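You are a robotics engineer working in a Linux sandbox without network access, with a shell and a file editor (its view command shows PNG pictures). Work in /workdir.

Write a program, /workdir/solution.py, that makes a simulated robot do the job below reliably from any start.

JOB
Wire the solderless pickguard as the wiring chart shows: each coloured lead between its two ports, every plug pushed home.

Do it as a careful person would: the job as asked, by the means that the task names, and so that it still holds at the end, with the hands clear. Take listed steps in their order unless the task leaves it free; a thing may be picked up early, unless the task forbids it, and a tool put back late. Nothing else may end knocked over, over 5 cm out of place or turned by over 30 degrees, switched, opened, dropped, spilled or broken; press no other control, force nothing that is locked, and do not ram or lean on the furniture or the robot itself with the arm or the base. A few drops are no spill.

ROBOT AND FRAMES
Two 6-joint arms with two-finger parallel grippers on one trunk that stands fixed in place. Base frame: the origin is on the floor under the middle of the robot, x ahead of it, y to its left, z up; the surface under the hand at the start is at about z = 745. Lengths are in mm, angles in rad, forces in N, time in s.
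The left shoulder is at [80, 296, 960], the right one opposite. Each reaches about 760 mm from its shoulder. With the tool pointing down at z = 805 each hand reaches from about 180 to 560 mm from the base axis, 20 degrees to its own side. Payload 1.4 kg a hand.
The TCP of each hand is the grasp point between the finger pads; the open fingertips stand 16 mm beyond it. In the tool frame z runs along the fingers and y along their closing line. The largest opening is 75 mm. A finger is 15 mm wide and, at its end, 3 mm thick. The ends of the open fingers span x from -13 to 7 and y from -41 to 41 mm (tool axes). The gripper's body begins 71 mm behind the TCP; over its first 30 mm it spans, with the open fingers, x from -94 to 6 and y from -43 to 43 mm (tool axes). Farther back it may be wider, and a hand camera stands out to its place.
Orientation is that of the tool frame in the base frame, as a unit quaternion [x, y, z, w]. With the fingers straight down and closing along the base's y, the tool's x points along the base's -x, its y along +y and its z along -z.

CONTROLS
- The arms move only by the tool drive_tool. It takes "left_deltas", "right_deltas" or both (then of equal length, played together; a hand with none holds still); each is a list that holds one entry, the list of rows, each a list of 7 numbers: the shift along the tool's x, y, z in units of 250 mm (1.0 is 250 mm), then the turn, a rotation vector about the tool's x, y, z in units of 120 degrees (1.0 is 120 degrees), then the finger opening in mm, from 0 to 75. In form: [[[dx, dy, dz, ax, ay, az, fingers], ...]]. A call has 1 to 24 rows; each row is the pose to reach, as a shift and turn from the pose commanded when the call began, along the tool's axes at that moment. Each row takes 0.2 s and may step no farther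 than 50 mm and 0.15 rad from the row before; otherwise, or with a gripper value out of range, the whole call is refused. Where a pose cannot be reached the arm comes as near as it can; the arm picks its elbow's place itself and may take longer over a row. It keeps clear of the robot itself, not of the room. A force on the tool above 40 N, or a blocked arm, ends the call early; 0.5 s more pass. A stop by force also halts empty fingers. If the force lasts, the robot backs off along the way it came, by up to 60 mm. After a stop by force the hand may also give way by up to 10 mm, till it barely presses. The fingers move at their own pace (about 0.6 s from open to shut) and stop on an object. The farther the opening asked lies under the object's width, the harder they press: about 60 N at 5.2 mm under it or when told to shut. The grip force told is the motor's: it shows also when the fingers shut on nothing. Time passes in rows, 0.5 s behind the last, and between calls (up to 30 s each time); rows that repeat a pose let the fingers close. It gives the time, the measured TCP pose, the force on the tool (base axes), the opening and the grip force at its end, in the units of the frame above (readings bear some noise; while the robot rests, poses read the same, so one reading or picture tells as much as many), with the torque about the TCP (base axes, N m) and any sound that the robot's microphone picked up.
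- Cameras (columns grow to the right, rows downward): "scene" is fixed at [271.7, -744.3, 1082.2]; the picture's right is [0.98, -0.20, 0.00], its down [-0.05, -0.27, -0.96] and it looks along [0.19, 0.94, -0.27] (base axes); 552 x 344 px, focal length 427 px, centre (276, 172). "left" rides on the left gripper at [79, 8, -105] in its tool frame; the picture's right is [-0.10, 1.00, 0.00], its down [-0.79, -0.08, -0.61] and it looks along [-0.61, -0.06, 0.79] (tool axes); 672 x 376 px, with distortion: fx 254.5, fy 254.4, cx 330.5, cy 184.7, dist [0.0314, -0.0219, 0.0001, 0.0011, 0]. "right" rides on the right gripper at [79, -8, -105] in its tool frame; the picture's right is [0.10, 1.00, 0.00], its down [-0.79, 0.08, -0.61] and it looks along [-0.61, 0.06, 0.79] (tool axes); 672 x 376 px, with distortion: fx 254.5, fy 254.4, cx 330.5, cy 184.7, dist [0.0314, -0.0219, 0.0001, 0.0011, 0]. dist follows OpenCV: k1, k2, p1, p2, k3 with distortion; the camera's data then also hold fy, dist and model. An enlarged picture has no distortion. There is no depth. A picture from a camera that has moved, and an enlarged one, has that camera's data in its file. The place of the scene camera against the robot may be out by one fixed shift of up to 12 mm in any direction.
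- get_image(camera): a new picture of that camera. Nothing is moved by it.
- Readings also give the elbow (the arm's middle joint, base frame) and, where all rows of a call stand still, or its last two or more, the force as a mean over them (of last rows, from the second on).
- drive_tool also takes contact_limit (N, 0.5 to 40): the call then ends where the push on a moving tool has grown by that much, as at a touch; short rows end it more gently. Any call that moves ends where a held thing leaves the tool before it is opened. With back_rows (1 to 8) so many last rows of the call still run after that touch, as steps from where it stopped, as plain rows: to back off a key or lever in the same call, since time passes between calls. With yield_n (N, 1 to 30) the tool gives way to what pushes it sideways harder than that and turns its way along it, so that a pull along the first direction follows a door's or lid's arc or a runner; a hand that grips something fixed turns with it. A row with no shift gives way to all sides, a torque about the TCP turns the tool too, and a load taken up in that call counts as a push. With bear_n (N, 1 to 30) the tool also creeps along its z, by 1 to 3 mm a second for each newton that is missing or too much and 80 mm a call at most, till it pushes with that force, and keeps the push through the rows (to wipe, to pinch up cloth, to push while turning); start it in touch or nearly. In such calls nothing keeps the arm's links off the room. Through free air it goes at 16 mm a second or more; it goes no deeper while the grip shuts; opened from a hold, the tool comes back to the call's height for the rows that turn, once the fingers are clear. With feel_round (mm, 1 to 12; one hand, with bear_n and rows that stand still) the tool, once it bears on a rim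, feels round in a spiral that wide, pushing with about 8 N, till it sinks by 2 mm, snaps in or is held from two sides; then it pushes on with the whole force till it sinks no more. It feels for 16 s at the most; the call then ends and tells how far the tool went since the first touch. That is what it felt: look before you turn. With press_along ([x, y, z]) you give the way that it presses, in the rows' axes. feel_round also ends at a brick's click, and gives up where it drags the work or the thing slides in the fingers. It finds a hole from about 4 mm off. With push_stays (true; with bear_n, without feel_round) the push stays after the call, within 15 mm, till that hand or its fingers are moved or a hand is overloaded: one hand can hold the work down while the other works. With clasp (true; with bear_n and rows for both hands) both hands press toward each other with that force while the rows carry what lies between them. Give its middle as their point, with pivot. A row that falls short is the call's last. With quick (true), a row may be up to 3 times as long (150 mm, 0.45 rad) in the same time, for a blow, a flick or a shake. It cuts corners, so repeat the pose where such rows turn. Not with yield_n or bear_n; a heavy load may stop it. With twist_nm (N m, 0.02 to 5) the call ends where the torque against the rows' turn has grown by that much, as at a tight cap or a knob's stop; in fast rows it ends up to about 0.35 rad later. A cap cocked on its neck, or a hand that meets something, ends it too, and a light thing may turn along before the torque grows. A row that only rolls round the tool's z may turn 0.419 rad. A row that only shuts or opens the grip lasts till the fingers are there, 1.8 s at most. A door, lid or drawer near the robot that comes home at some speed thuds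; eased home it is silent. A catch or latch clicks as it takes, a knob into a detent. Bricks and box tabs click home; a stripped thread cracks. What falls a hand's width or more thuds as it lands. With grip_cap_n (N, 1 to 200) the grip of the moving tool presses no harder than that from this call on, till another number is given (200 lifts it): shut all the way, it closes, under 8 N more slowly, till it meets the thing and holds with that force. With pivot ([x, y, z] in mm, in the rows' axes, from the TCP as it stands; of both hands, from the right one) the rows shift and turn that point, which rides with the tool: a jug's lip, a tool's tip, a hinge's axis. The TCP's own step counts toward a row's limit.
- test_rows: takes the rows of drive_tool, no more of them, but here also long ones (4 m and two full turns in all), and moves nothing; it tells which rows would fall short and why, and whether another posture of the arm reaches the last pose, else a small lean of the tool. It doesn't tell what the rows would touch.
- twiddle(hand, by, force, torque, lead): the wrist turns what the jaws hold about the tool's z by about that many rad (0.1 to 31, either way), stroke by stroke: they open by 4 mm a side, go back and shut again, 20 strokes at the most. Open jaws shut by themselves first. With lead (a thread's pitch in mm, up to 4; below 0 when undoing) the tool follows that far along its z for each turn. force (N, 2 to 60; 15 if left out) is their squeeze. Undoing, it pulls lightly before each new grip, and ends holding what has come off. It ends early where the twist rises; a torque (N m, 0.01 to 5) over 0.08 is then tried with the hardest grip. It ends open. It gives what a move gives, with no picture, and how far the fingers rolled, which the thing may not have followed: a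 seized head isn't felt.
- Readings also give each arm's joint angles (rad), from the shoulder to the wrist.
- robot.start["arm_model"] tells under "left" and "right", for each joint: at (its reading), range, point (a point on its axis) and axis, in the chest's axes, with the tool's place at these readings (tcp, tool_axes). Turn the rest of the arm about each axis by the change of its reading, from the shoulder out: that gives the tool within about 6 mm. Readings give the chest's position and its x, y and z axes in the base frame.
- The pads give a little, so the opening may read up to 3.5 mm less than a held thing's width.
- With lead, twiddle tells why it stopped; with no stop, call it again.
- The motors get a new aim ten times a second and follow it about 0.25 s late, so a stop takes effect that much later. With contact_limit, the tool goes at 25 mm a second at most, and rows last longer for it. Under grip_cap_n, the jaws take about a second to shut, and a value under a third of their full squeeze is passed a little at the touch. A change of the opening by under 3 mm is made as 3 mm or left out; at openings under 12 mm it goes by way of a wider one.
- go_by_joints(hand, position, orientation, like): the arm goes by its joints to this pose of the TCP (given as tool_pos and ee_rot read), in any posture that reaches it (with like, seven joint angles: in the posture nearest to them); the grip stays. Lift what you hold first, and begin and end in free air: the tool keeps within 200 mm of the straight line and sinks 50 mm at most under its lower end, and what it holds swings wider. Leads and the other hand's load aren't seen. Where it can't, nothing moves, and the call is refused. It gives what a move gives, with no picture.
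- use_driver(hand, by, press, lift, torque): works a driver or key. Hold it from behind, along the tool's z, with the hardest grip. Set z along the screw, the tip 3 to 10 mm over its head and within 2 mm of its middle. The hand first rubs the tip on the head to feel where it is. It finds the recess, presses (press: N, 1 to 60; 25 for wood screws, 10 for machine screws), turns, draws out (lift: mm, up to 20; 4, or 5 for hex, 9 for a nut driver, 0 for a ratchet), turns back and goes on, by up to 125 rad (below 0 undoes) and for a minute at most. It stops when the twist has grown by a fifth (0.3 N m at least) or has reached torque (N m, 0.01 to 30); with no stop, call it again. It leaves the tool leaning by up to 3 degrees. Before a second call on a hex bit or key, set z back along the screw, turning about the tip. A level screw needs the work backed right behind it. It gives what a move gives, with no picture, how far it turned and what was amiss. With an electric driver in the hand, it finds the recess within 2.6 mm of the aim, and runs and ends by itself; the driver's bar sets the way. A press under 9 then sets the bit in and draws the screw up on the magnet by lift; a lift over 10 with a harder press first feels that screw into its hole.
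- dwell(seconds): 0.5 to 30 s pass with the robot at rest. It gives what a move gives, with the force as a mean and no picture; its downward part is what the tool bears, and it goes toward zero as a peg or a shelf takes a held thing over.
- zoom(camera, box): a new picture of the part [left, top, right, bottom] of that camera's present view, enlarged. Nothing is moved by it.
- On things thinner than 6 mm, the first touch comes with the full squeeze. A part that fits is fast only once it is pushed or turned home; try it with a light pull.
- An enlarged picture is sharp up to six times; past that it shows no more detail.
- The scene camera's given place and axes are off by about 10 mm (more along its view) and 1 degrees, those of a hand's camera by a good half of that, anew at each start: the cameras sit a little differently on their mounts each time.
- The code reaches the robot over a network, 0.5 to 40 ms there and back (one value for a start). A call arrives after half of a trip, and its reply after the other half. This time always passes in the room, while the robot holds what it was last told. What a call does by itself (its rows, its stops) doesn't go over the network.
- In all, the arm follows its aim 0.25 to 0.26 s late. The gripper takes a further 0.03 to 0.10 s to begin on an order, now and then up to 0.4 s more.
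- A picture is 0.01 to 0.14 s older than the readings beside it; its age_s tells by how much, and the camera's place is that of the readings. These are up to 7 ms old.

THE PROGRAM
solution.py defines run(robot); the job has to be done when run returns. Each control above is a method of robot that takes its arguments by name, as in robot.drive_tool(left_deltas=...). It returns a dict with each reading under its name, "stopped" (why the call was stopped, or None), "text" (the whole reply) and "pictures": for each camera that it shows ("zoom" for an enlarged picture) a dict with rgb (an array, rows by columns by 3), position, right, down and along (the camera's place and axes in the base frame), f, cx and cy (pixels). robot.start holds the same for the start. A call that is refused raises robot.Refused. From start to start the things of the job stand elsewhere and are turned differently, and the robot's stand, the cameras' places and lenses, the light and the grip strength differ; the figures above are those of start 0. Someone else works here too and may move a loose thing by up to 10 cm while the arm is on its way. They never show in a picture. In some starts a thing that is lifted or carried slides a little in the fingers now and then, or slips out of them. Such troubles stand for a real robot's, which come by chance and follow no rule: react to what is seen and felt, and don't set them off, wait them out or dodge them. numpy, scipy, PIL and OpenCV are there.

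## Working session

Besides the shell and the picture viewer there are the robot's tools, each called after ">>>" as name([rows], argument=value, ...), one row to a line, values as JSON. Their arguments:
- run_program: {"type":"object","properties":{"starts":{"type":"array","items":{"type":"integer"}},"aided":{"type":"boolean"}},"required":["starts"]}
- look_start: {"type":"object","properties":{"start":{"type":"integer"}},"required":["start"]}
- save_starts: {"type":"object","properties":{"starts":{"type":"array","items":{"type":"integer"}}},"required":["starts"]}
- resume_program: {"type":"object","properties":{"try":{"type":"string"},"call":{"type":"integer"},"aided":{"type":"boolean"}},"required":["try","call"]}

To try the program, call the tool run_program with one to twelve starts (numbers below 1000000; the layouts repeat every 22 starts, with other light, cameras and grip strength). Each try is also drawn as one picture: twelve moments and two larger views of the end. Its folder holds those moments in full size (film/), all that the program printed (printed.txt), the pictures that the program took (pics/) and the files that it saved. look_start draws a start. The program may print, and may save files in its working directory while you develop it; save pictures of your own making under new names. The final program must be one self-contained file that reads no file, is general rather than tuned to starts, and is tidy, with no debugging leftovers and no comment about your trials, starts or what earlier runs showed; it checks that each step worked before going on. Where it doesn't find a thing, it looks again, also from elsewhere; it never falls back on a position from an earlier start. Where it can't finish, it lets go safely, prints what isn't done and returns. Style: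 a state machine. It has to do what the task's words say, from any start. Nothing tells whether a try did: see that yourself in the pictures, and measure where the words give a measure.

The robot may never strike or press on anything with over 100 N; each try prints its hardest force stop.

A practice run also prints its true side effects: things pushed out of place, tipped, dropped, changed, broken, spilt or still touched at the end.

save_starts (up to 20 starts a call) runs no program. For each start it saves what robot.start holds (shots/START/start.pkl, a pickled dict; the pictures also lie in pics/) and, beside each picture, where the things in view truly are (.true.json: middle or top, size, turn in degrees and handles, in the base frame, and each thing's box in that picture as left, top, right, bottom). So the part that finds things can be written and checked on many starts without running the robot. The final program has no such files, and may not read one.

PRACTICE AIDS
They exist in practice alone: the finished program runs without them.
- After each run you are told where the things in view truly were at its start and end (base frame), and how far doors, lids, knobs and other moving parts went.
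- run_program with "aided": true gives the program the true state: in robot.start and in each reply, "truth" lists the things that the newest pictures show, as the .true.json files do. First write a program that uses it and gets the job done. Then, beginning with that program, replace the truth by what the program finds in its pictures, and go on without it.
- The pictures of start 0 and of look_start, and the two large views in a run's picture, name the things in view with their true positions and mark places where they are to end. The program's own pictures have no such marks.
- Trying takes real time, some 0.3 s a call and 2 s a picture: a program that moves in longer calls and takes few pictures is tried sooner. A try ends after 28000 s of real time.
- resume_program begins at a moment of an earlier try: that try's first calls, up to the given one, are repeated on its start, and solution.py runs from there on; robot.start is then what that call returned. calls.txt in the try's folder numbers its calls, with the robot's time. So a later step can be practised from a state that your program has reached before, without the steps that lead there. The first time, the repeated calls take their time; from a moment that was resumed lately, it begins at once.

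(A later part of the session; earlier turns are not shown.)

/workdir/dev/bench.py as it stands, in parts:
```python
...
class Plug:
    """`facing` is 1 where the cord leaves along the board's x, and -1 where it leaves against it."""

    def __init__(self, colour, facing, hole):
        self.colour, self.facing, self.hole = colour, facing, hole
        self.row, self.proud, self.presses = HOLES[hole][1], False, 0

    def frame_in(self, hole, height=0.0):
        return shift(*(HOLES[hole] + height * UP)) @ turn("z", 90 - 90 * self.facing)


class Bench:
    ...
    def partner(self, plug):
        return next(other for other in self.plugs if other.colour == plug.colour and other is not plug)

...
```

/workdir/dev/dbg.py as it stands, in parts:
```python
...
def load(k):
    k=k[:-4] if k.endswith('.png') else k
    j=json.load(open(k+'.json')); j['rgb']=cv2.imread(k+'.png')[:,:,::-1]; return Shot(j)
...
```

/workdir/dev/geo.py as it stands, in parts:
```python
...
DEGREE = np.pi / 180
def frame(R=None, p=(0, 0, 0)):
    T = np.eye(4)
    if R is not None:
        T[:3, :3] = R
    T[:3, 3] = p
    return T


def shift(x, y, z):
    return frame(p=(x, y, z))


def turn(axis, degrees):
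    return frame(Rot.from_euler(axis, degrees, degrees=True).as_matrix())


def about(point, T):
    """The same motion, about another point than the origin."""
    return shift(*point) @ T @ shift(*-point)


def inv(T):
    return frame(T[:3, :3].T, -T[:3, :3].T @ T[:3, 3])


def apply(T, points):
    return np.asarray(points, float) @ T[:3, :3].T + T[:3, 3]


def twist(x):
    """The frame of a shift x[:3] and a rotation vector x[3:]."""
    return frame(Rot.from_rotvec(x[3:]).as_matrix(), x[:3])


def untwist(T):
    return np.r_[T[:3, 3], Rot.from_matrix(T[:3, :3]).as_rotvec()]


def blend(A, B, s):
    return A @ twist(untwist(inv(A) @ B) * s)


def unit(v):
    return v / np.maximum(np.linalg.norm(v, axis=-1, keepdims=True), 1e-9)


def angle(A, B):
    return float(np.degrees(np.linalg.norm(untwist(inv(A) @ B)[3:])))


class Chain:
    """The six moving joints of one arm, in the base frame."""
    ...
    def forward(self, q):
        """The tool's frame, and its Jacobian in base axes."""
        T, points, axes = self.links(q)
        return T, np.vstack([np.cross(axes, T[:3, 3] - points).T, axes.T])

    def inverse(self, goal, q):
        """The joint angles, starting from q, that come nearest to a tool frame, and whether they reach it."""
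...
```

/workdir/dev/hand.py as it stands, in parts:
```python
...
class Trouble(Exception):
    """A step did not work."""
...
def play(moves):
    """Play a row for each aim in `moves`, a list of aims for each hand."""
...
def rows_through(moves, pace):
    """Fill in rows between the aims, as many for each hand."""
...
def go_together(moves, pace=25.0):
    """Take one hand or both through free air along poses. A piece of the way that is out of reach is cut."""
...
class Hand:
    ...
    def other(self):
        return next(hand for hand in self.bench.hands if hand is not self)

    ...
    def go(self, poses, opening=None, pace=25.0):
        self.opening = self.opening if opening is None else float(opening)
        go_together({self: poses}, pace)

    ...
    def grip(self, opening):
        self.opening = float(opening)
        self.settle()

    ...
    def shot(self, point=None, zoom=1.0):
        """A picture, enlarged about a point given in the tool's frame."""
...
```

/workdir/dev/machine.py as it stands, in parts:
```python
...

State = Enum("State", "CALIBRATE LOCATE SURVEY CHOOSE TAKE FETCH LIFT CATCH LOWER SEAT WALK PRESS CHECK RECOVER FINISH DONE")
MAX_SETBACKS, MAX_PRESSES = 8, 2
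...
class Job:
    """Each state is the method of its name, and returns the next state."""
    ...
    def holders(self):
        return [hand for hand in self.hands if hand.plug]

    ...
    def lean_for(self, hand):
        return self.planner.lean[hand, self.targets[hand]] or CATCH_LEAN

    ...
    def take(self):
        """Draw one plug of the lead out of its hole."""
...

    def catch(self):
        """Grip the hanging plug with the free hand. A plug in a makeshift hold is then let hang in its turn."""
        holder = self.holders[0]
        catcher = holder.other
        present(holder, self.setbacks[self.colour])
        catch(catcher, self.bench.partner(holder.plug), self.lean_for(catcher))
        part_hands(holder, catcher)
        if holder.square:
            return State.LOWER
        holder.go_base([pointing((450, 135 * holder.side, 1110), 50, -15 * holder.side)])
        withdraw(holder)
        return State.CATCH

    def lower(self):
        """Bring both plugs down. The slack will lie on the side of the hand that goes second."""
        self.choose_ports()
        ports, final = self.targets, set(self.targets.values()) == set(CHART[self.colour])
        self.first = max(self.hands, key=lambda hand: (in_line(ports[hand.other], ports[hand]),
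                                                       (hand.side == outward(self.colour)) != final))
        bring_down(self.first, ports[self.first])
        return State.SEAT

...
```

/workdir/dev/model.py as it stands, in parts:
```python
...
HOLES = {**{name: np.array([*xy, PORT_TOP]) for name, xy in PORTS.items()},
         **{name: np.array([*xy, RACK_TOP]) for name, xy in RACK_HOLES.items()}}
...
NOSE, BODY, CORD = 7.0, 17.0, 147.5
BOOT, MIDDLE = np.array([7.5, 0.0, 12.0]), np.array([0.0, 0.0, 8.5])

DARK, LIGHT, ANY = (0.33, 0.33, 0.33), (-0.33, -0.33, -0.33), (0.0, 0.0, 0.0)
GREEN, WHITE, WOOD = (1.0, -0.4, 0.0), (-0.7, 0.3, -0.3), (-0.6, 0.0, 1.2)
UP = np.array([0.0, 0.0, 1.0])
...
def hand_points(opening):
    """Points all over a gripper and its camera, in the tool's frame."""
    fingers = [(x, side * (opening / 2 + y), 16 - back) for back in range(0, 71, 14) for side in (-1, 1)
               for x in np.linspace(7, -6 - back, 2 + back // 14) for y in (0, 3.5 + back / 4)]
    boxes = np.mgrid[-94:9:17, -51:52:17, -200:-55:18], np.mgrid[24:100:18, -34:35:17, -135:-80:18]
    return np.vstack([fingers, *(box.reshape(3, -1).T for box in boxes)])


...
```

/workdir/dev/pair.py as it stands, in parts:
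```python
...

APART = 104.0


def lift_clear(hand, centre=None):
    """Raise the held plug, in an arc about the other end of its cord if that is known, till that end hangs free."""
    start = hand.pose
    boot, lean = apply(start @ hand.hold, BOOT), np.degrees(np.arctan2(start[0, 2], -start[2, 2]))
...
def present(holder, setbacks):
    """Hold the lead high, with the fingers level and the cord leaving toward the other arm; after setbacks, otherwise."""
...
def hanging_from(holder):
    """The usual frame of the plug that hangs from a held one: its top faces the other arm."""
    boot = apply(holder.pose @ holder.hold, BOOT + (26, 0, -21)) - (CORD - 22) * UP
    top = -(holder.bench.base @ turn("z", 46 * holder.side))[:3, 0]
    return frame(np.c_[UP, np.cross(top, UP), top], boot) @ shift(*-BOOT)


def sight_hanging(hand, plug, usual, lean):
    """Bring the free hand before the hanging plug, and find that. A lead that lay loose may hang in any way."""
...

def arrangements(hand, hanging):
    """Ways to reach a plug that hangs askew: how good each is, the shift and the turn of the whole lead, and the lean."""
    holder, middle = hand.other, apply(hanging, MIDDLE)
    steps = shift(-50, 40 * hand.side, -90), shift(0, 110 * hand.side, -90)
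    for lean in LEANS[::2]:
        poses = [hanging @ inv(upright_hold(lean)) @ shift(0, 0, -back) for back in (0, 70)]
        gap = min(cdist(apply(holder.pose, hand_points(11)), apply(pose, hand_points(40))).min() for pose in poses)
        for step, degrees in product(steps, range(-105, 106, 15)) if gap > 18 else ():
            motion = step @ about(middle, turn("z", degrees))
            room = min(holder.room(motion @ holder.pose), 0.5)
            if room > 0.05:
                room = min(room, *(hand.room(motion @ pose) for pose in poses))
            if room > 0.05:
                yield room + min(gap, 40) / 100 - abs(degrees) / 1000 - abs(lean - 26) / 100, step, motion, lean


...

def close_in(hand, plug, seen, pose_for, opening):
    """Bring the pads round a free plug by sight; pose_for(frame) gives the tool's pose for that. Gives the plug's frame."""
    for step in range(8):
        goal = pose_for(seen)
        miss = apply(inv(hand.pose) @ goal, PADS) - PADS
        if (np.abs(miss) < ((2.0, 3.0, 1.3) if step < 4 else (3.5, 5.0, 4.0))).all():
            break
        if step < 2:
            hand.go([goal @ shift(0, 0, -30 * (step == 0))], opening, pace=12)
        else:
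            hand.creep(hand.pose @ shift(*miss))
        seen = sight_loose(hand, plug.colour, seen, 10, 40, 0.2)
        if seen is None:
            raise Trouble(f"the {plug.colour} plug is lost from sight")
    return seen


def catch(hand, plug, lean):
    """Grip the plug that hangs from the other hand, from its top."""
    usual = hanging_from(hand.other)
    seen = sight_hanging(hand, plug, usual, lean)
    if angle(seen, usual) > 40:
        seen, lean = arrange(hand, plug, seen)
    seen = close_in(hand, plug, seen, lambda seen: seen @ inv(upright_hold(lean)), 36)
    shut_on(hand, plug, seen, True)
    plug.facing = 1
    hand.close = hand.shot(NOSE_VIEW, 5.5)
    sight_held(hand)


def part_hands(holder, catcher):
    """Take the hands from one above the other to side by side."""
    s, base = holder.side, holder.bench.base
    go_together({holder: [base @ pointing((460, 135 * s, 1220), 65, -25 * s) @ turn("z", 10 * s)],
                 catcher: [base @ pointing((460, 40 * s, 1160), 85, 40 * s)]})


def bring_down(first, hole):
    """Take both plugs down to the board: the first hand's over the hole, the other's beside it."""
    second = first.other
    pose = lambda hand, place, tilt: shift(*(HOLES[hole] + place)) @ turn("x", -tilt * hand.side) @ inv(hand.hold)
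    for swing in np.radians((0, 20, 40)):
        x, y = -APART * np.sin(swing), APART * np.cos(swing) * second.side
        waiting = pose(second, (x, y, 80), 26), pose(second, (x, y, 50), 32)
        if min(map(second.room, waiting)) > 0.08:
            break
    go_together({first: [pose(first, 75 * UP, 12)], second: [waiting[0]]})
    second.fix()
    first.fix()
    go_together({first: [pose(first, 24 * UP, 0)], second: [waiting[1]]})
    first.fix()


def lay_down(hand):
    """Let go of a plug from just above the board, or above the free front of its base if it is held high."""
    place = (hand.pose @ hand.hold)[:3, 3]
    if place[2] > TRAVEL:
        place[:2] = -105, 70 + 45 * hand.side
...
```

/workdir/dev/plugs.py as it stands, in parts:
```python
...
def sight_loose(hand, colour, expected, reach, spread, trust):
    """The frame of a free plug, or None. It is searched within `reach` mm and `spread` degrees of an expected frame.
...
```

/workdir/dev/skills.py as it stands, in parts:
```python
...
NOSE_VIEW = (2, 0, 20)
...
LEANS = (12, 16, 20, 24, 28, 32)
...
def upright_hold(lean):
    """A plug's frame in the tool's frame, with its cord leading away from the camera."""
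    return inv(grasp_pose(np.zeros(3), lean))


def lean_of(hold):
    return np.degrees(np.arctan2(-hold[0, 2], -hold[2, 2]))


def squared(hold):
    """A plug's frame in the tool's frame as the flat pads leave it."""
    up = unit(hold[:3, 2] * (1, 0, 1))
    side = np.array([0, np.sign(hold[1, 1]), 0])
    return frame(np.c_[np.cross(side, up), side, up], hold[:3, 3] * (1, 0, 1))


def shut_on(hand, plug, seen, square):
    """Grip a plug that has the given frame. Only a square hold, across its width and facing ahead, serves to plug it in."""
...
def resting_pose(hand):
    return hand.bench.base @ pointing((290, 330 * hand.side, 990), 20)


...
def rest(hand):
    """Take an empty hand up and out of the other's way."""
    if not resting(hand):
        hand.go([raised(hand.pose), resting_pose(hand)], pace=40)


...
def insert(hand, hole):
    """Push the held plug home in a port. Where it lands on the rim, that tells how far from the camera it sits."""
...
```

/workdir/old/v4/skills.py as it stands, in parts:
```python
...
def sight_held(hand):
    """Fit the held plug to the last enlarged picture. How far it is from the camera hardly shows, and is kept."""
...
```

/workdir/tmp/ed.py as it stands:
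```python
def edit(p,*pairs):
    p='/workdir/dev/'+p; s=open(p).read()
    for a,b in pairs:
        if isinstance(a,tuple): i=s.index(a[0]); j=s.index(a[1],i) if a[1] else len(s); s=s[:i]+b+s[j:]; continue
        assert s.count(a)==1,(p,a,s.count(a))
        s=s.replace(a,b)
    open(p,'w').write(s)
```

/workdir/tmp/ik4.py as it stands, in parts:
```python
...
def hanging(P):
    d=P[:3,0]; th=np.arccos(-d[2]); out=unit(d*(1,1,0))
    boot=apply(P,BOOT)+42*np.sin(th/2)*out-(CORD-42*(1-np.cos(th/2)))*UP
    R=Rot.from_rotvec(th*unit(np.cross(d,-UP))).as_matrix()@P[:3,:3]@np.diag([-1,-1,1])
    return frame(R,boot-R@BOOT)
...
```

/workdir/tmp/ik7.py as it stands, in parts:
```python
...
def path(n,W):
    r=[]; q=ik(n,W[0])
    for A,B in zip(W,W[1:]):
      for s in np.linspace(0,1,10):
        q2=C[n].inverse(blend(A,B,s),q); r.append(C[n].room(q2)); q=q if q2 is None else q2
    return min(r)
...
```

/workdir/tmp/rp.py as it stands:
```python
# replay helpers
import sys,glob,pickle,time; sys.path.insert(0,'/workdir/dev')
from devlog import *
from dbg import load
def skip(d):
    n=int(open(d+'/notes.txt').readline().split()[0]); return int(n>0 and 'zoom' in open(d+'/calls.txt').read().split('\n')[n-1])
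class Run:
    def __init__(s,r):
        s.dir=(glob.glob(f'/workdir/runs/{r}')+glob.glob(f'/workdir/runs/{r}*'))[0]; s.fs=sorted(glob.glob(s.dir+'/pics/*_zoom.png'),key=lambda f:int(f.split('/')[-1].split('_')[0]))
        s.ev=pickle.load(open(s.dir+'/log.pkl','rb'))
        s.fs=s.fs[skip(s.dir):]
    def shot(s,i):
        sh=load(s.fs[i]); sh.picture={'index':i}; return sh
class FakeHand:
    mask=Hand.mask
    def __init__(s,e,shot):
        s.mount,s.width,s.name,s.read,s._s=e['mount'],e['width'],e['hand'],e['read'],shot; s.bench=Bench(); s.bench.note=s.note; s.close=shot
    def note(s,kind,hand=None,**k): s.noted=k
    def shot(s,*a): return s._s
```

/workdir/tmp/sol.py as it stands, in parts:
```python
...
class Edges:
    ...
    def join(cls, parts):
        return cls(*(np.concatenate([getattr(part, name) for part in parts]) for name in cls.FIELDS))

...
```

```bash
cd /workdir/tmp; GAMMA=.7 python mo.py 3 0.9 1 027_start13:17,18,19,26,27,28,34,35,37 && cp m.png m1.png; GAMMA=.7 python mo.py 3 0.9 1 030_start6:76,87,88,92,93,94,95,96 && cp m.png m2.png
```

```text
(no output)
```

View /workdir/tmp/m1.png

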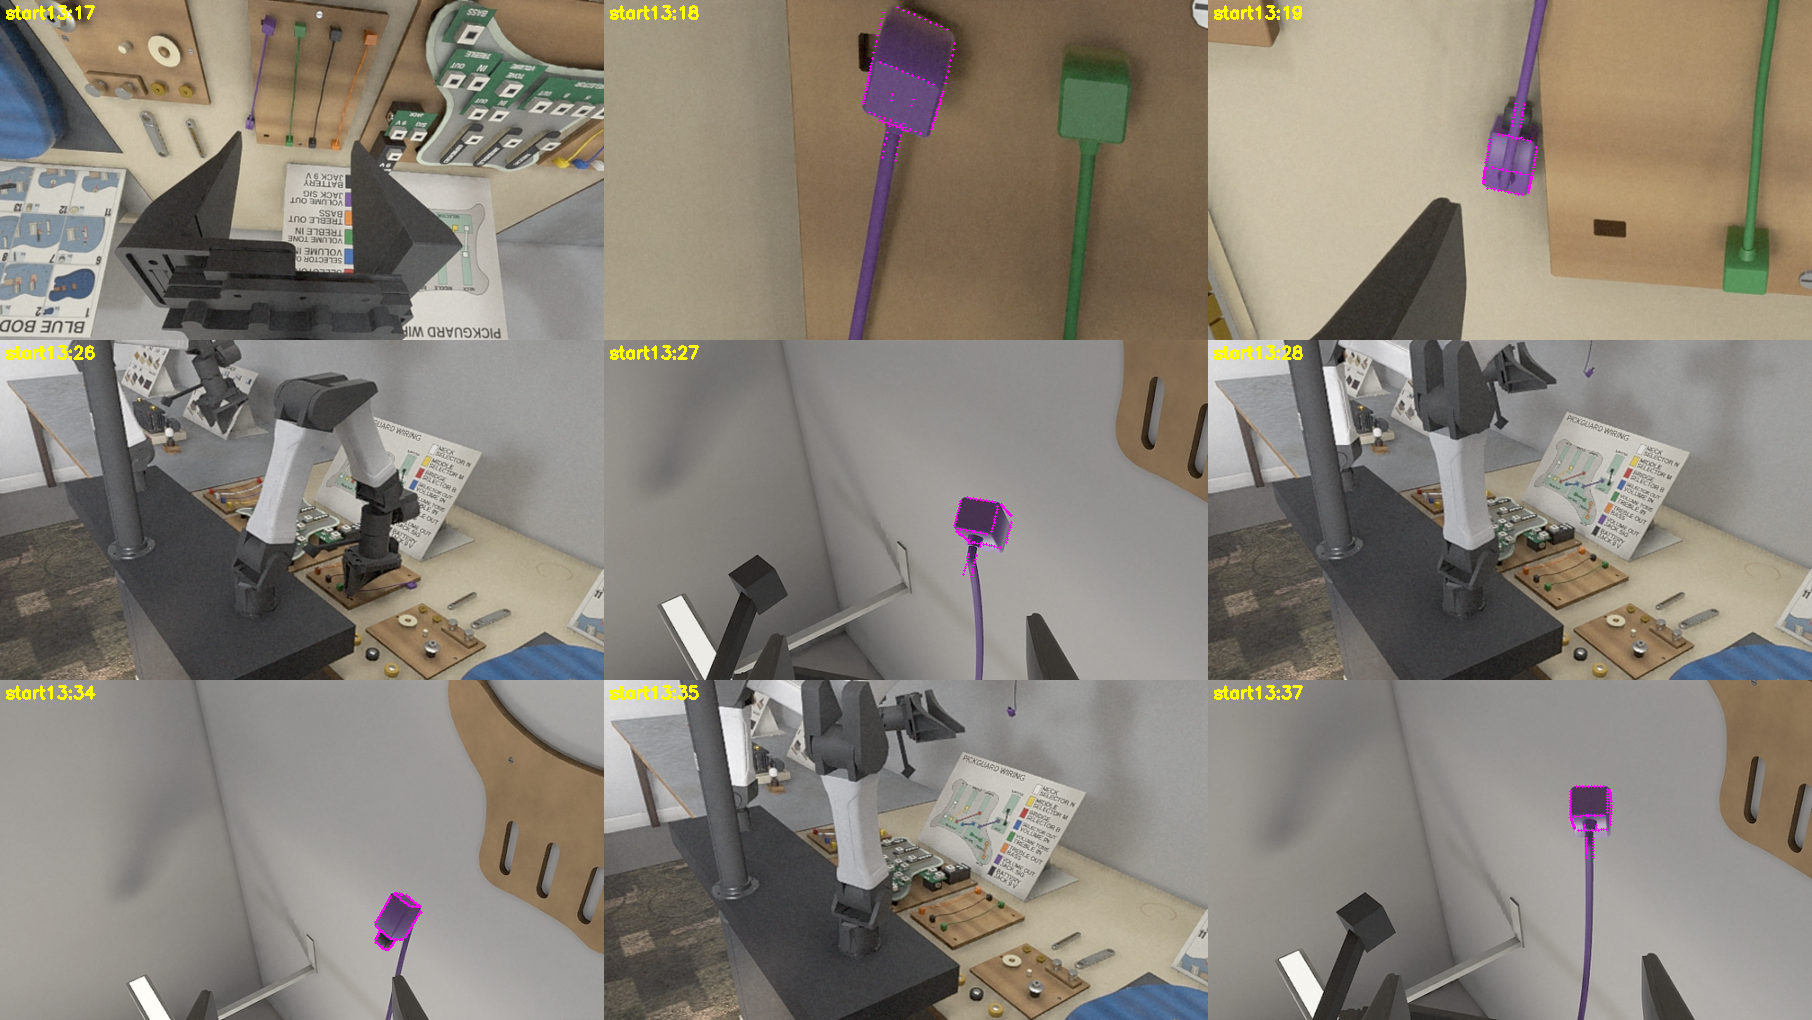

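View /workdir/tmp/m2.png

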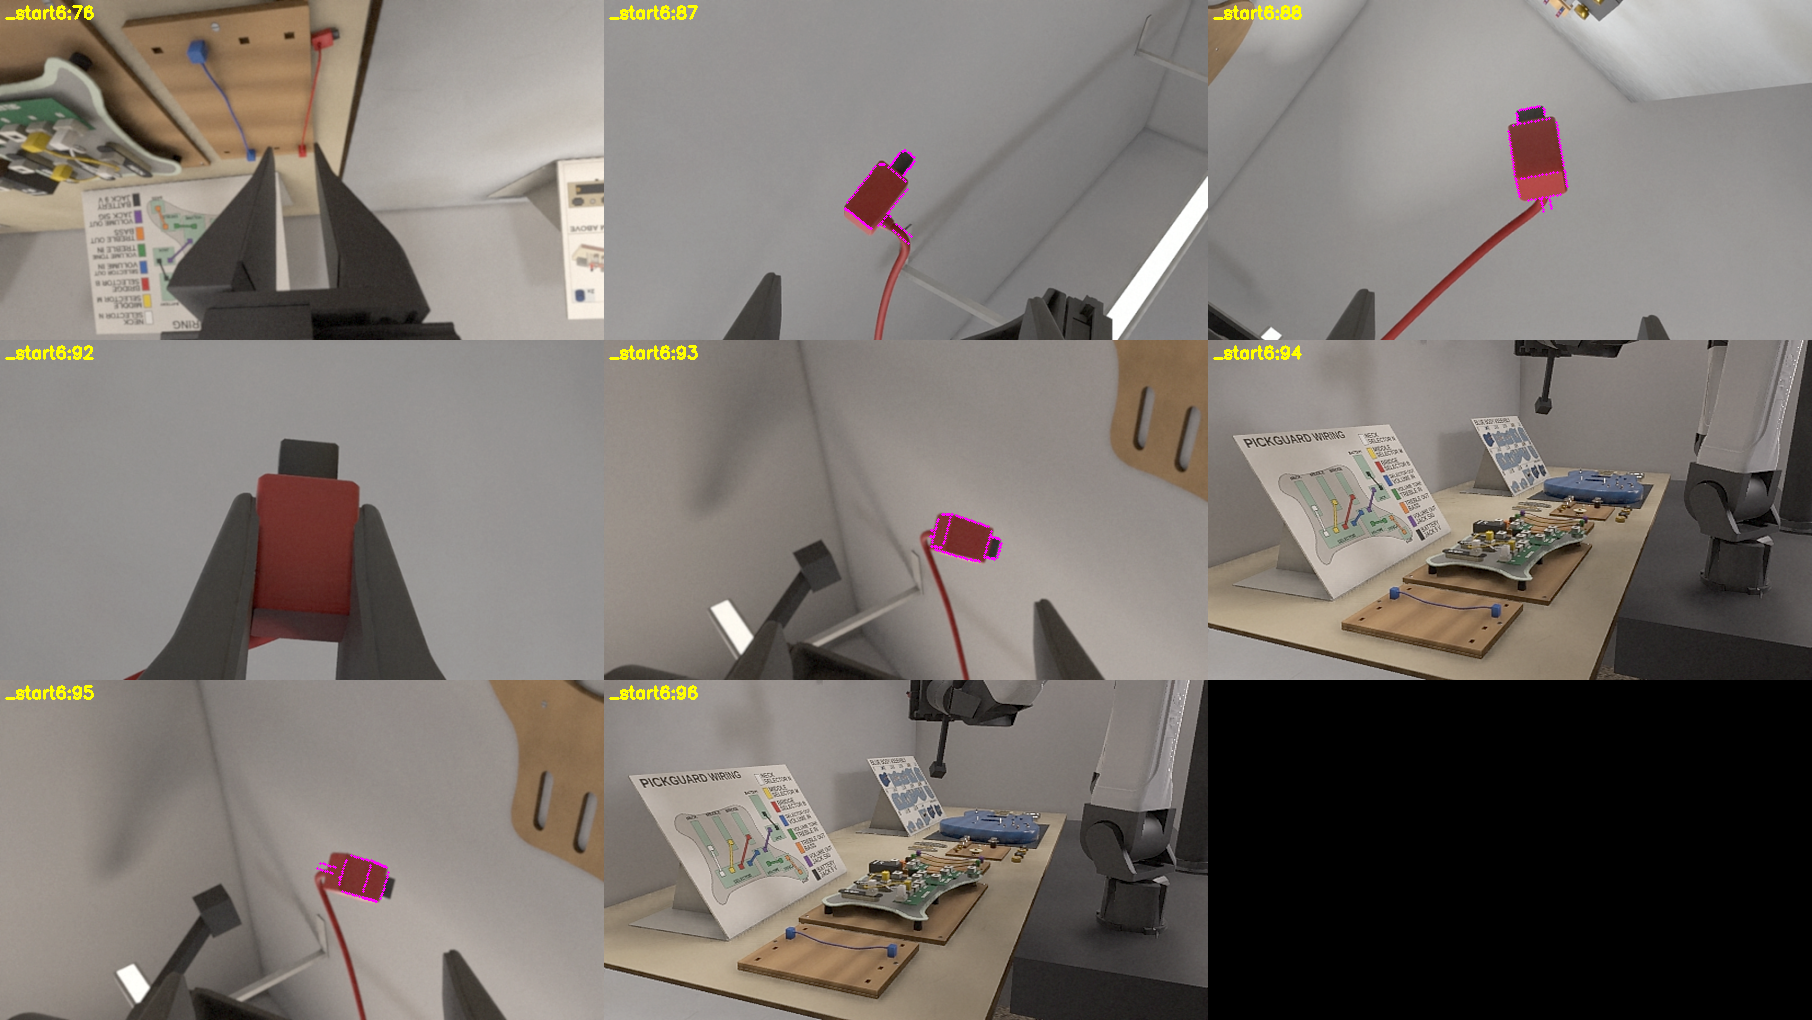

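```bash
cd /workdir; cp -r dev old/dev_033pre; cat tmp/ed.py; cat > tmp/e1.py <<'EOF'
import sys; sys.path.insert(0,'/workdir/tmp')
from ed import edit
edit('pair.py',
(('def arrangements(hand, hanging):','def close_in('),
'''def gap(*hands):
    """How far two grippers are apart, each given as its pose and its opening."""
    return cdist(*(apply(pose, hand_points(opening)) for pose, opening in hands)).min()


def arrangements(hand, hanging, holds):
    """Ways to get one of the holds on a plug that hangs askew: how good each is, how the lead is moved, and the hold."""
    holder, middle = hand.other, apply(hanging, MIDDLE)
    places = apply(hand.bench.base, np.array(CATCH_PLACES) * (1, holder.side, 1))
    cord = apply(hanging, BOOT) + np.outer(range(40, 120, 10), UP)
    for hold in holds:
        poses = [hanging @ inv(hold) @ shift(0, 0, -back) for back in (0, 70)]
        clear = min(min(gap((holder.pose, 11), (pose, 40)), 6 + cdist(cord, apply(pose, hand_points(40))).min()) for pose in poses)
        for place, degrees in product(places, range(-105, 106, 15)) if clear > 18 else ():
            motion = shift(*place) @ turn("z", degrees) @ shift(*-middle)
            room = min(holder.room(motion @ holder.pose), 0.5)
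            for pose in poses:
                room = min(room, hand.room(motion @ pose)) if room > 0.08 else room
            if room > 0.08:
                yield room + min(clear, 40) / 100 - abs(degrees) / 1000 - abs(lean_of(hold) - 26) / 100 * is_square(hold), motion, hold


def arrange(hand, plug, hanging):
    """Turn the lead and bring the free hand before a plug that hangs askew. Gives the plug's frame, and the hold to take."""
    options = list(arrangements(hand, hanging, SQUARE_HOLDS)) or list(arrangements(hand, hanging, MAKESHIFT_HOLDS))
    if not options:
        raise Trouble(f"the {plug.colour} plug hangs out of reach")
    _, motion, hold = max(options, key=lambda option: option[0])
    hand.bench.note('arrange', hand, u=hanging[2, :3], lean=lean_of(hold), flip=hold[1, 1] < 0, score=_, motion=untwist(about(-apply(hanging, MIDDLE), motion)))  # DEV
    middle = apply(motion @ hanging, MIDDLE)
    aside = shift(*(middle - apply(hanging, MIDDLE))) @ hand.pose @ shift(0, 0, -40)
    go_together({hand.other: [motion @ hand.other.pose], hand: [aside]}, pace=20)
    goal = motion @ hanging @ inv(hold) @ shift(0, 0, -70)
    way = [blend(hand.pose, goal, share) for share in (0.2, 0.4, 0.6, 0.8)]
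    hand.go([*(frame(pose[:3, :3], middle + 110 * unit(pose[:3, 3] - middle)) for pose in way), goal], pace=25)
    return motion @ hanging, hold


'''),
(('def catch(hand, plug, lean):','def part_hands('),
'''def catch(hand, plug, lean):
    """Grip the plug that hangs from the other hand: from its top if it can be, else in a makeshift hold."""
    expected, hold = hanging_from(hand.other), upright_hold(lean)
    seen = sight_hanging(hand, plug, expected, lean)
    for _ in range(3):
        if angle(seen, expected) < 40:
            break
        expected, hold = arrange(hand, plug, seen)
        seen = sight_again(hand, plug, expected, 28, 180, 0.1)
    seen = close_in(hand, plug, seen, lambda seen: seen @ inv(hold), 36)
    shut_on(hand, plug, seen, is_square(hold))
    plug.facing, plug.hanging = 1, seen[2, :3]
    if hand.square:
        hand.close = hand.shot(NOSE_VIEW, 5.5)
        sight_held(hand)


def ways_to_point(hand, leaving, place, along):
    """Ways to bring the held plug's boot to a place, and one of its directions along another: the spin, and the poses."""
    boot = hand.hold @ shift(*BOOT)
    start = hand.pose @ boot
    least = Rot.align_vectors([along], [start[:3, :3] @ leaving])[0]
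    for spin in range(-150, 151, 30):
        goal = frame((Rot.from_rotvec(along * spin * DEGREE) * least).as_matrix() @ start[:3, :3], place)
        poses = [blend(start, goal, share) @ inv(boot) for share in (0.25, 0.5, 0.75, 1)]
        if all(hand.room(pose) > 0.15 for pose in poses[::-1]):
            yield spin, poses


def face_each_other(giver, leaving):
    """Bring the hands side by side, so that the cord runs to the giver's plug from its direction `leaving`.

    Gives the direction of the cord toward that plug.
    """
    keeper, base, options = giver.other, giver.bench.base, []
    middle = apply(base, (430, 0, 1120))
    for dip, heading in product((60, 40, 20, 0), (-30, 0, 30, 60)):
        along = (base @ turn("z", (90 + heading) * giver.side) @ turn("y", dip))[:3, 0]
        keeping = list(ways_to_point(keeper, STRAIGHT, middle - 55 * along, along))
        giving = list(ways_to_point(giver, leaving, middle + 55 * along, -along)) if keeping else []
        for (a, kept), (b, given) in product(keeping, giving):
            options.append((abs(a + b) + (abs(a) + abs(b)) / 2 - 2 * dip, along, kept, given))
    for cost, along, kept, given in sorted(options, key=lambda option: option[0]):
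        if all(gap((a, 11), (b, 30)) > 18 for a, b in zip(kept, given)):
            giver.bench.note('face', giver, cost=cost, along=along, leaving=leaving, n=len(options))  # DEV
            go_together({keeper: kept, giver: given}, pace=15)
            return along
    raise Trouble(f"the hands cannot pass the {giver.plug.colour} lead")


def tauten(hand, along):
    """Draw a hand away from the other till the cord between them pulls, and come back a little."""
    to_aim = lambda mm: shift(*(hand.read[:3, :3] @ hand.pose[:3, :3].T @ along * mm)) @ hand.aim
    pull = lambda: (hand.other.force - hand.force) @ (inv(hand.bench.base)[:3, :3] @ along) / 2
    play(rows_through({hand: [to_aim(12)]}, 4))
    slack = pull()
    for _ in range(14):
        play({hand: [to_aim(2), to_aim(4)]})
        hand.bench.note('taut', hand, pull=pull() - slack, F=hand.force, G=hand.other.force, apart=np.linalg.norm(apply(hand.pose @ hand.hold, BOOT) - apply(hand.other.pose @ hand.other.hold, BOOT)))  # DEV
        if pull() - slack > 3:
            break
    play(rows_through({hand: [to_aim(-25)]}, 5))


def give_up_hold(giver):
    """Let a plug go, so that it hangs from the other hand. A kink behind it is first bent back, and beyond straight."""
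    kink = Rot.align_vectors([STRAIGHT], [giver.plug.hanging])[0].as_rotvec()
    kinked = np.linalg.norm(kink) > 25 * DEGREE
    along = face_each_other(giver, Rot.from_rotvec(unit(kink) * OVERBEND * kinked).apply(STRAIGHT))
    if kinked:
        tauten(giver, along)
    giver.grip(36)
    giver.plug = None
    giver.go([shift(*(30 * along)) @ giver.pose @ shift(0, 0, -50)], pace=12)


'''),
('''        seen = sight_loose(hand, plug.colour, seen, 10, 40, 0.2)
        if seen is None:
            raise Trouble(f"the {plug.colour} plug is lost from sight")
''','''        seen = sight_again(hand, plug, seen, 10, 40, 0.2)
'''),
('''def gap(*hands):''','''def sight_again(hand, plug, expected, reach, spread, trust):
    seen = sight_loose(hand, plug.colour, expected, reach, spread, trust)
    if seen is None:
        raise Trouble(f"the {plug.colour} plug is lost from sight")
    return seen


def gap(*hands):'''),
('''APART = 104.0
''','''APART = 104.0
OVERBEND = 45 * DEGREE
CATCH_PLACES = ((405, 95, 1090), (455, 25, 1090))
SQUARE_HOLDS = [upright_hold(lean) for lean in LEANS[::2]]
MAKESHIFT_HOLDS = [turn("z", roll) @ upright_hold(lean) for roll in (0, 180) for lean in range(60, 181, 30)]
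'''))
edit('skills.py',('''def squared(hold):''','''def is_square(hold):
    """Whether a hold serves to plug in: across the plug's width, from its top, and with the cord away from the camera."""
    return hold[1, 1] > 0.9 and 5 < lean_of(hold) < 40


def squared(hold):'''))
edit('model.py',('''BOOT, MIDDLE = np.array([7.5, 0.0, 12.0]), np.array([0.0, 0.0, 8.5])
''','''BOOT, MIDDLE = np.array([7.5, 0.0, 12.0]), np.array([0.0, 0.0, 8.5])
STRAIGHT = unit(np.array([1.0, 0.0, 0.17]))
'''))
edit('bench.py',('''    """`facing` is 1 where the cord leaves along the board's x, and -1 where it leaves against it."""
''','''    """`facing` is 1 where the cord leaves along the board's x, and -1 where it leaves against it.

    `hanging` is the direction, in the plug's frame, that points up when it hangs from its cord.
    """
'''),('self.row, self.proud, self.presses = HOLES[hole][1], False, 0','self.row, self.proud, self.presses, self.hanging = HOLES[hole][1], False, 0, STRAIGHT'))
edit('machine.py',(('    def catch(self):','    def lower(self):'),'''    def catch(self):
        """Grip the hanging plug with the free hand."""
        holder = self.holders[0]
        catcher = holder.other
        present(holder, self.setbacks[self.colour])
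        catch(catcher, self.bench.partner(holder.plug), self.lean_for(catcher))
        if not (holder.square and catcher.square):
            self.first = holder if catcher.square else catcher
            return State.EXCHANGE
        part_hands(holder, catcher)
        return State.LOWER

    def exchange(self):
        """Let the plug that is in a makeshift hold hang free, to catch it anew."""
        give_up_hold(self.first)
        rest(self.first)
        return State.CATCH

'''),('LIFT CATCH LOWER','LIFT CATCH EXCHANGE LOWER'))
EOF
python tmp/e1.py; python -c "
import sys; sys.path.insert(0,'dev')
from machine import *
print(upright_hold(20).round(2))
import pickle
s=pickle.load(open('shots/0/start.pkl','rb')); print([k for k in s if k not in('pictures','text','arm_model')])
"
```

```text
def edit(p,*pairs):
    p='/workdir/dev/'+p; s=open(p).read()
    for a,b in pairs:
        if isinstance(a,tuple): i=s.index(a[0]); j=s.index(a[1],i) if a[1] else len(s); s=s[:i]+b+s[j:]; continue
        assert s.count(a)==1,(p,a,s.count(a))
        s=s.replace(a,b)
    open(p,'w').write(s)
[[-0.94  0.   -0.34  4.09]
 [ 0.    1.    0.    0.  ]
 [ 0.34  0.   -0.94 20.37]
 [ 0.    0.    0.    1.  ]]
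['stopped', 't', 'left_tool_pos', 'left_ee_rot', 'left_wrist_force', 'left_ft_torque', 'left_gripper_width', 'left_gripper_force', 'left_joint angles', 'left_elbow', 'right_tool_pos', 'right_ee_rot', 'right_wrist_force', 'right_ft_torque', 'right_gripper_width', 'right_gripper_force', 'right_joint angles', 'right_elbow', 'chest position', 'chest axes']
```

```bash
cd /workdir; cat > tmp/kin.py <<'EOF'
"""kinematic stand-in for offline checks of the two-handed moves"""
import sys,pickle,time; sys.path.insert(0,'/workdir/dev')
import pair,skills,machine,hand as handmod
from machine import *
np.set_printoptions(precision=2,suppress=True,linewidth=200)
S=pickle.load(open('/workdir/shots/0/start.pkl','rb'))
class Kin:
    class Refused(Exception): pass
    def __init__(s):
        s.start=S; s.ch={n:Chain(S['arm_model'][n],S) for n in('left','right')}
        s.q={n:np.array(S[n+'_joint angles'])[c.used] for n,c in s.ch.items()}
        s.T={n:frame(Rot.from_quat(S[n+'_ee_rot']).as_matrix(),S[n+'_tool_pos']) for n in s.ch}; s.w={n:75 for n in s.ch}; s.watch=None
    def drive_tool(s,**k):
        rows={n:k[n+'_deltas'][0] for n in s.ch if n+'_deltas' in k}; T0=dict(s.T); text=''
        for i in range(len(next(iter(rows.values())))):
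            for n,r in rows.items():
                g=T0[n]@twist(np.array(r[i][:6])*([250]*3+[2*np.pi/3]*3)); q,ok=s.ch[n].inverse(g,s.q[n]); s.w[n]=max(r[i][6],10.8)
                s.q[n]=q; s.T[n]=g if ok else s.ch[n].forward(q)[0]
                if not ok and np.linalg.norm((s.T[n]-g)[:3,3])>3 and not text: text=f'{n} hand out of reach at row {i+1}'
            if s.watch: s.watch()
            if text: break
        R=dict(text=text,stopped=None)
        for n in s.ch:
            j=np.zeros(7); j[s.ch[n].used]=s.q[n]
            R.update({n+'_ee_rot':Rot.from_matrix(s.T[n][:3,:3]).as_quat(),n+'_tool_pos':s.T[n][:3,3],n+'_gripper_width':s.w[n],n+'_wrist_force':[0,0,0],n+'_joint angles':j})
        return R
def make(x=420,y=45):
    r=Kin(); job=Job(r); b=job.bench; b.base=inv(shift(x,y,739)); b.plugs=[Plug('red',1,'NECK'),Plug('red',-1,'NECK')]
    for p in b.plugs: p.hole=None
    for h in job.hands: h.shot=lambda *a,**k:None
    go_together({h:[resting_pose(h)] for h in job.hands}); return r,job
pair.sight_held=lambda h:None
def hang(holder,u,spin):
    usual=hanging_from(holder)@shift(*BOOT); k=Rot.align_vectors([STRAIGHT],[u])[0].as_matrix()
    return about(usual[:3,3],turn('z',spin))@usual@turn('y',10)@frame(k)@shift(*-BOOT)
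EOF
cat > tmp/k1.py <<'EOF'
from kin import *
HOLDS={'sq':upright_hold(20),'back':turn('z',180)@upright_hold(-12),'side':shift(0,0,12)@turn('x',90)@turn('y',180)@shift(*-MIDDLE),'top0':upright_hold(0)}
def trial(side,hk,u,spin):
    r,job=make(); H=job.hands[side]; C=H.other; b=job.bench; H.plug=b.plugs[0]; H.hold=HOLDS[hk]; H.square=hk=='sq'; H.opening=0
    job.lean_for=lambda h:20; job.colour='red'; out=[]; b.note=lambda kind,h=None,**k: out.append((kind,{a:np.round(v,2) for a,v in k.items()})) if kind in('arrange','face') else None
    present(H,0); rel=inv(H.pose)@hang(H,unit(np.array(u,float)),spin)
    pair.sight_loose=lambda *a: H.pose@rel
    st=dict(gap=999,far=0,ang=0)
    def watch():
        P={h:b.base@r.T[h.name] for h in job.hands}; st['gap']=min(st['gap'],gap((P[H],11),(P[C],30)))
        if H.plug and C.plug and not st.get('t'):
            F={h:P[h]@h.hold for h in P}; d=apply(F[C],BOOT)-apply(F[H],BOOT); st['far']=max(st['far'],np.linalg.norm(d))
    r.watch=watch; pair.tauten=lambda h,a:None; t=time.time()
    try:
        s=job.catch()
        if s is State.EXCHANGE:
            job.exchange(); present(job.holders[0],0)
        res='ok'
    except Trouble as e: res='FAIL '+str(e)
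    print(H.name[0],hk,u,spin,res,'gap %.0f far %.0f  %.0fs'%(st['gap'],st['far'],time.time()-t),*[f"\n      {k} "+' '.join(f'{a}={v}' for a,v in d.items() if a not in('u',)) for k,d in out],flush=True)
if __name__=='__main__':
    for side,hk,u,spin in [(0,'back',(1,0,.17),0),(1,'back',(1,0,.17),0),(0,'back',(.6,.7,.4),0),(1,'top0',(.7,0,-.7),0),(1,'sq',(.7,0,-.7),30),(0,'sq',(.2,.95,0),0),(0,'sq',(.2,-.95,0),0),(0,'side',(1,0,.17),90),(1,'side',(.5,.5,-.7),90),(0,'sq',(1,0,.17),180),(0,'sq',(0,0,-1),0),(0,'sq',(0.1,0,1),0)]: trial(side,hk,u,spin)
EOF
cd tmp; timeout 550 python k1.py
```

```text
l back (1, 0, 0.17) 0 FAIL the hands cannot pass the red lead gap 40 far 0  4s
r back (1, 0, 0.17) 0 FAIL the hands cannot pass the red lead gap 40 far 0  4sTraceback (most recent call last):
    return bound(*args, **kwds)
numpy._core._exceptions._UFuncOutputCastingError: Cannot cast ufunc 'multiply' output from dtype('float64') to dtype('bool') with casting rule 'same_kind'

During handling of the above exception, another exception occurred:

Traceback (most recent call last):
  File "/workdir/tmp/k1.py", line 22, in <module>
    for side,hk,u,spin in [(0,'back',(1,0,.17),0),(1,'back',(1,0,.17),0),(0,'back',(.6,.7,.4),0),(1,'top0',(.7,0,-.7),0),(1,'sq',(.7,0,-.7),30),(0,'sq',(.2,.95,0),0),(0,'sq',(.2,-.95,0),0),(0,'side',(1,0,.17),90),(1,'side',(.5,.5,-.7),90),(0,'sq',(1,0,.17),180),(0,'sq',(0,0,-1),0),(0,'sq',(0.1,0,1),0)]: trial(side,hk,u,spin)
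                                                                                                                                                                                                                                                                                                                 ~~~~~^^^^^^^^^^^^^^^^
  File "/workdir/tmp/k1.py", line 15, in trial
    s=job.catch()
  File "/workdir/dev/machine.py", line 154, in catch
    catch(catcher, self.bench.partner(holder.plug), self.lean_for(catcher))
    ~~~~~^^^^^^^^^^^^^^^^^^^^^^^^^^^^^^^^^^^^^^^^^^^^^^^^^^^^^^^^^^^^^^^^^^
  File "/workdir/dev/pair.py", line 124, in catch
    expected, hold = arrange(hand, plug, seen)
                     ~~~~~~~^^^^^^^^^^^^^^^^^^
  File "/workdir/dev/pair.py", line 92, in arrange
    hand.bench.note('arrange', hand, u=hanging[2, :3], lean=lean_of(hold), flip=hold[1, 1] < 0, score=_, motion=untwist(about(-apply(hanging, MIDDLE), motion)))  # DEV
    ~~~~~~~~~~~~~~~^^^^^^^^^^^^^^^^^^^^^^^^^^^^^^^^^^^^^^^^^^^^^^^^^^^^^^^^^^^^^^^^^^^^^^^^^^^^^^^^^^^^^^^^^^^^^^^^^^^^^^^^^^^^^^^^^^^^^^^^^^^^^^^^^^^^^^^^^^^^^
  File "/workdir/tmp/k1.py", line 5, in <lambda>
    job.lean_for=lambda h:20; job.colour='red'; out=[]; b.note=lambda kind,h=None,**k: out.append((kind,{a:np.round(v,2) for a,v in k.items()})) if kind in('arrange','face') else None
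                                                                                                           ~~~~~~~~^^^^^
numpy._core._exceptions._UFuncOutputCastingError: Cannot cast ufunc 'multiply' output from dtype('float64') to dtype('bool') with casting rule 'same_kind'
```

```bash
cd /workdir; cat > tmp/e1.py <<'EOF'
import sys; sys.path.insert(0,'/workdir/tmp')
from ed import edit
edit('pair.py',
(('def ways_to_point(','def tauten('),
'''def turned_toward(a, b, degrees):
    """Direction a, turned by so much toward direction b."""
    return Rot.from_rotvec(unit(np.cross(a, b)) * degrees * DEGREE).apply(a)


def ways_to_point(hand, leaving, place, along):
    """Ways to bring the held plug's boot to a place, and one of its directions along another: the spin, and the poses."""
    boot = hand.hold @ shift(*BOOT)
    start = hand.pose @ boot
    least = Rot.align_vectors([along], [start[:3, :3] @ leaving])[0]
    for spin in range(-150, 151, 30):
        goal = frame((Rot.from_rotvec(along * spin * DEGREE) * least).as_matrix() @ start[:3, :3], place)
        poses = [blend(start, goal, share) @ inv(boot) for share in (0.25, 0.5, 0.75, 1)]
        if all(hand.room(pose) > 0.15 for pose in poses[::-1]):
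            yield spin, poses


def face_each_other(giver, leaving, kept_leaving):
    """Bring the hands side by side, so that each plug has the other in a given direction of its own.

    Gives the direction toward the giver's plug.
    """
    keeper, base, options = giver.other, giver.bench.base, []
    middle = apply(base, (430, 0, 1120))
    for dip, heading in product((60, 40, 20, 0), (-30, 0, 30, 60)):
        along = (base @ turn("z", (90 + heading) * giver.side) @ turn("y", dip))[:3, 0]
        keeping = list(ways_to_point(keeper, kept_leaving, middle - 55 * along, along))
        giving = list(ways_to_point(giver, leaving, middle + 55 * along, -along)) if keeping else []
        giver.bench.note('dir', giver, dip=dip, heading=heading, k=[a for a, _ in keeping], g=[a for a, _ in giving], gap=max([min(gap((a, 11), (b, 30)) for a, b in zip(kept, given)) for (a, kept), (b, given) in product(keeping, giving)], default=0)) if DBG else 0  # DEV
        for (a, kept), (b, given) in product(keeping, giving):
            options.append((abs(a + b) + (abs(a) + abs(b)) / 2 - 2 * dip, along, kept, given))
    for cost, along, kept, given in sorted(options, key=lambda option: option[0]):
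        if all(gap((a, 11), (b, 30)) > 18 for a, b in zip(kept, given)):
            giver.bench.note('face', giver, cost=cost, along=along, leaving=leaving, n=len(options))  # DEV
            go_together({keeper: kept, giver: given}, pace=15)
            return along
    raise Trouble(f"the hands cannot pass the {giver.plug.colour} lead")


'''),
(('def give_up_hold(','    giver.grip(36)'),'''def give_up_hold(giver):
    """Let a plug go, so that it hangs from the other hand. A kink behind it is first bent back, and beyond straight."""
    ahead = lambda hand, degrees: turned_toward(STRAIGHT, hand.hold[2, :3], degrees)
    if giver.plug.hanging @ STRAIGHT < np.cos(25 * DEGREE):
        along = face_each_other(giver, turned_toward(STRAIGHT, giver.plug.hanging, -OVERBEND), ahead(giver.other, 25))
        tauten(giver, along)
    else:
        along = face_each_other(giver, ahead(giver, 50), ahead(giver.other, 50))
'''),('OVERBEND = 45 * DEGREE','OVERBEND = 45.0\nDBG = False  # DEV'))
EOF
python tmp/e1.py; cd tmp; sed -i "s/np.round(v,2) for a,v/np.round(np.array(v,float),2) for a,v/; s/kind in('arrange','face')/kind in('arrange','face','dir')/" k1.py; timeout 550 python k1.py
```

```text
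l back (1, 0, 0.17) 0 ok gap 37 far 131  4s 
      face cost=0.0 along=[0.5  0.87 0.  ] leaving=[ 0.76  0.   -0.65] n=45.0
r back (1, 0, 0.17) 0 ok gap 37 far 131  4s 
      face cost=0.0 along=[ 0.5  -0.87  0.  ] leaving=[ 0.76  0.   -0.65] n=45.0
l back (0.6, 0.7, 0.4) 0 FAIL the right hand cannot reach where it is to go gap 97 far 0  1s 
      arrange lean=28.0 flip=0.0 score=0.71 motion=[-59.45 -18.76 -86.54   0.     0.     0.  ]
r top0 (0.7, 0, -0.7) 0 FAIL the red plug hangs out of reach gap 108 far 0  5s
r sq (0.7, 0, -0.7) 30 FAIL the red plug hangs out of reach gap 140 far 0  5s
l sq (0.2, 0.95, 0) 0 FAIL the right hand cannot reach where it is to go gap 140 far 0  1s 
      arrange lean=28.0 flip=0.0 score=0.72 motion=[-55.51 -15.43 -99.51   0.     0.     0.  ]
l sq (0.2, -0.95, 0) 0 FAIL the right hand cannot reach where it is to go gap 140 far 0  1s 
      arrange lean=28.0 flip=0.0 score=0.72 motion=[-66.65  -4.67 -99.51   0.     0.     0.  ]
l side (1, 0, 0.17) 90 FAIL the right hand cannot reach where it is to go gap 119 far 0  2s 
      arrange lean=20.0 flip=0.0 score=0.42 motion=[-40.75 -21.04 -84.08   0.     0.    -0.79]
r side (0.5, 0.5, -0.7) 90 FAIL the left hand cannot reach where it is to go gap 91 far 0  5s 
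      arrange lean=-120.0 flip=1.0 score=0.7 motion=[ -55.27   13.91 -124.21    0.      0.      0.52]
l sq (1, 0, 0.17) 180 FAIL the right hand cannot reach where it is to go gap 140 far 0  6s 
      arrange lean=-180.0 flip=1.0 score=0.9 motion=[-57.88  -6.74 -93.08   0.     0.     0.  ]
l sq (0, 0, -1) 0 FAIL the red plug hangs out of reach gap 140 far 0  3s
l sq (0.1, 0, 1) 0 FAIL the right hand cannot reach where it is to go gap 140 far 0  5s 
      arrange lean=90.0 flip=0.0 score=0.9 motion=[-54.41  -3.14 -96.88   0.     0.     0.  ]
```

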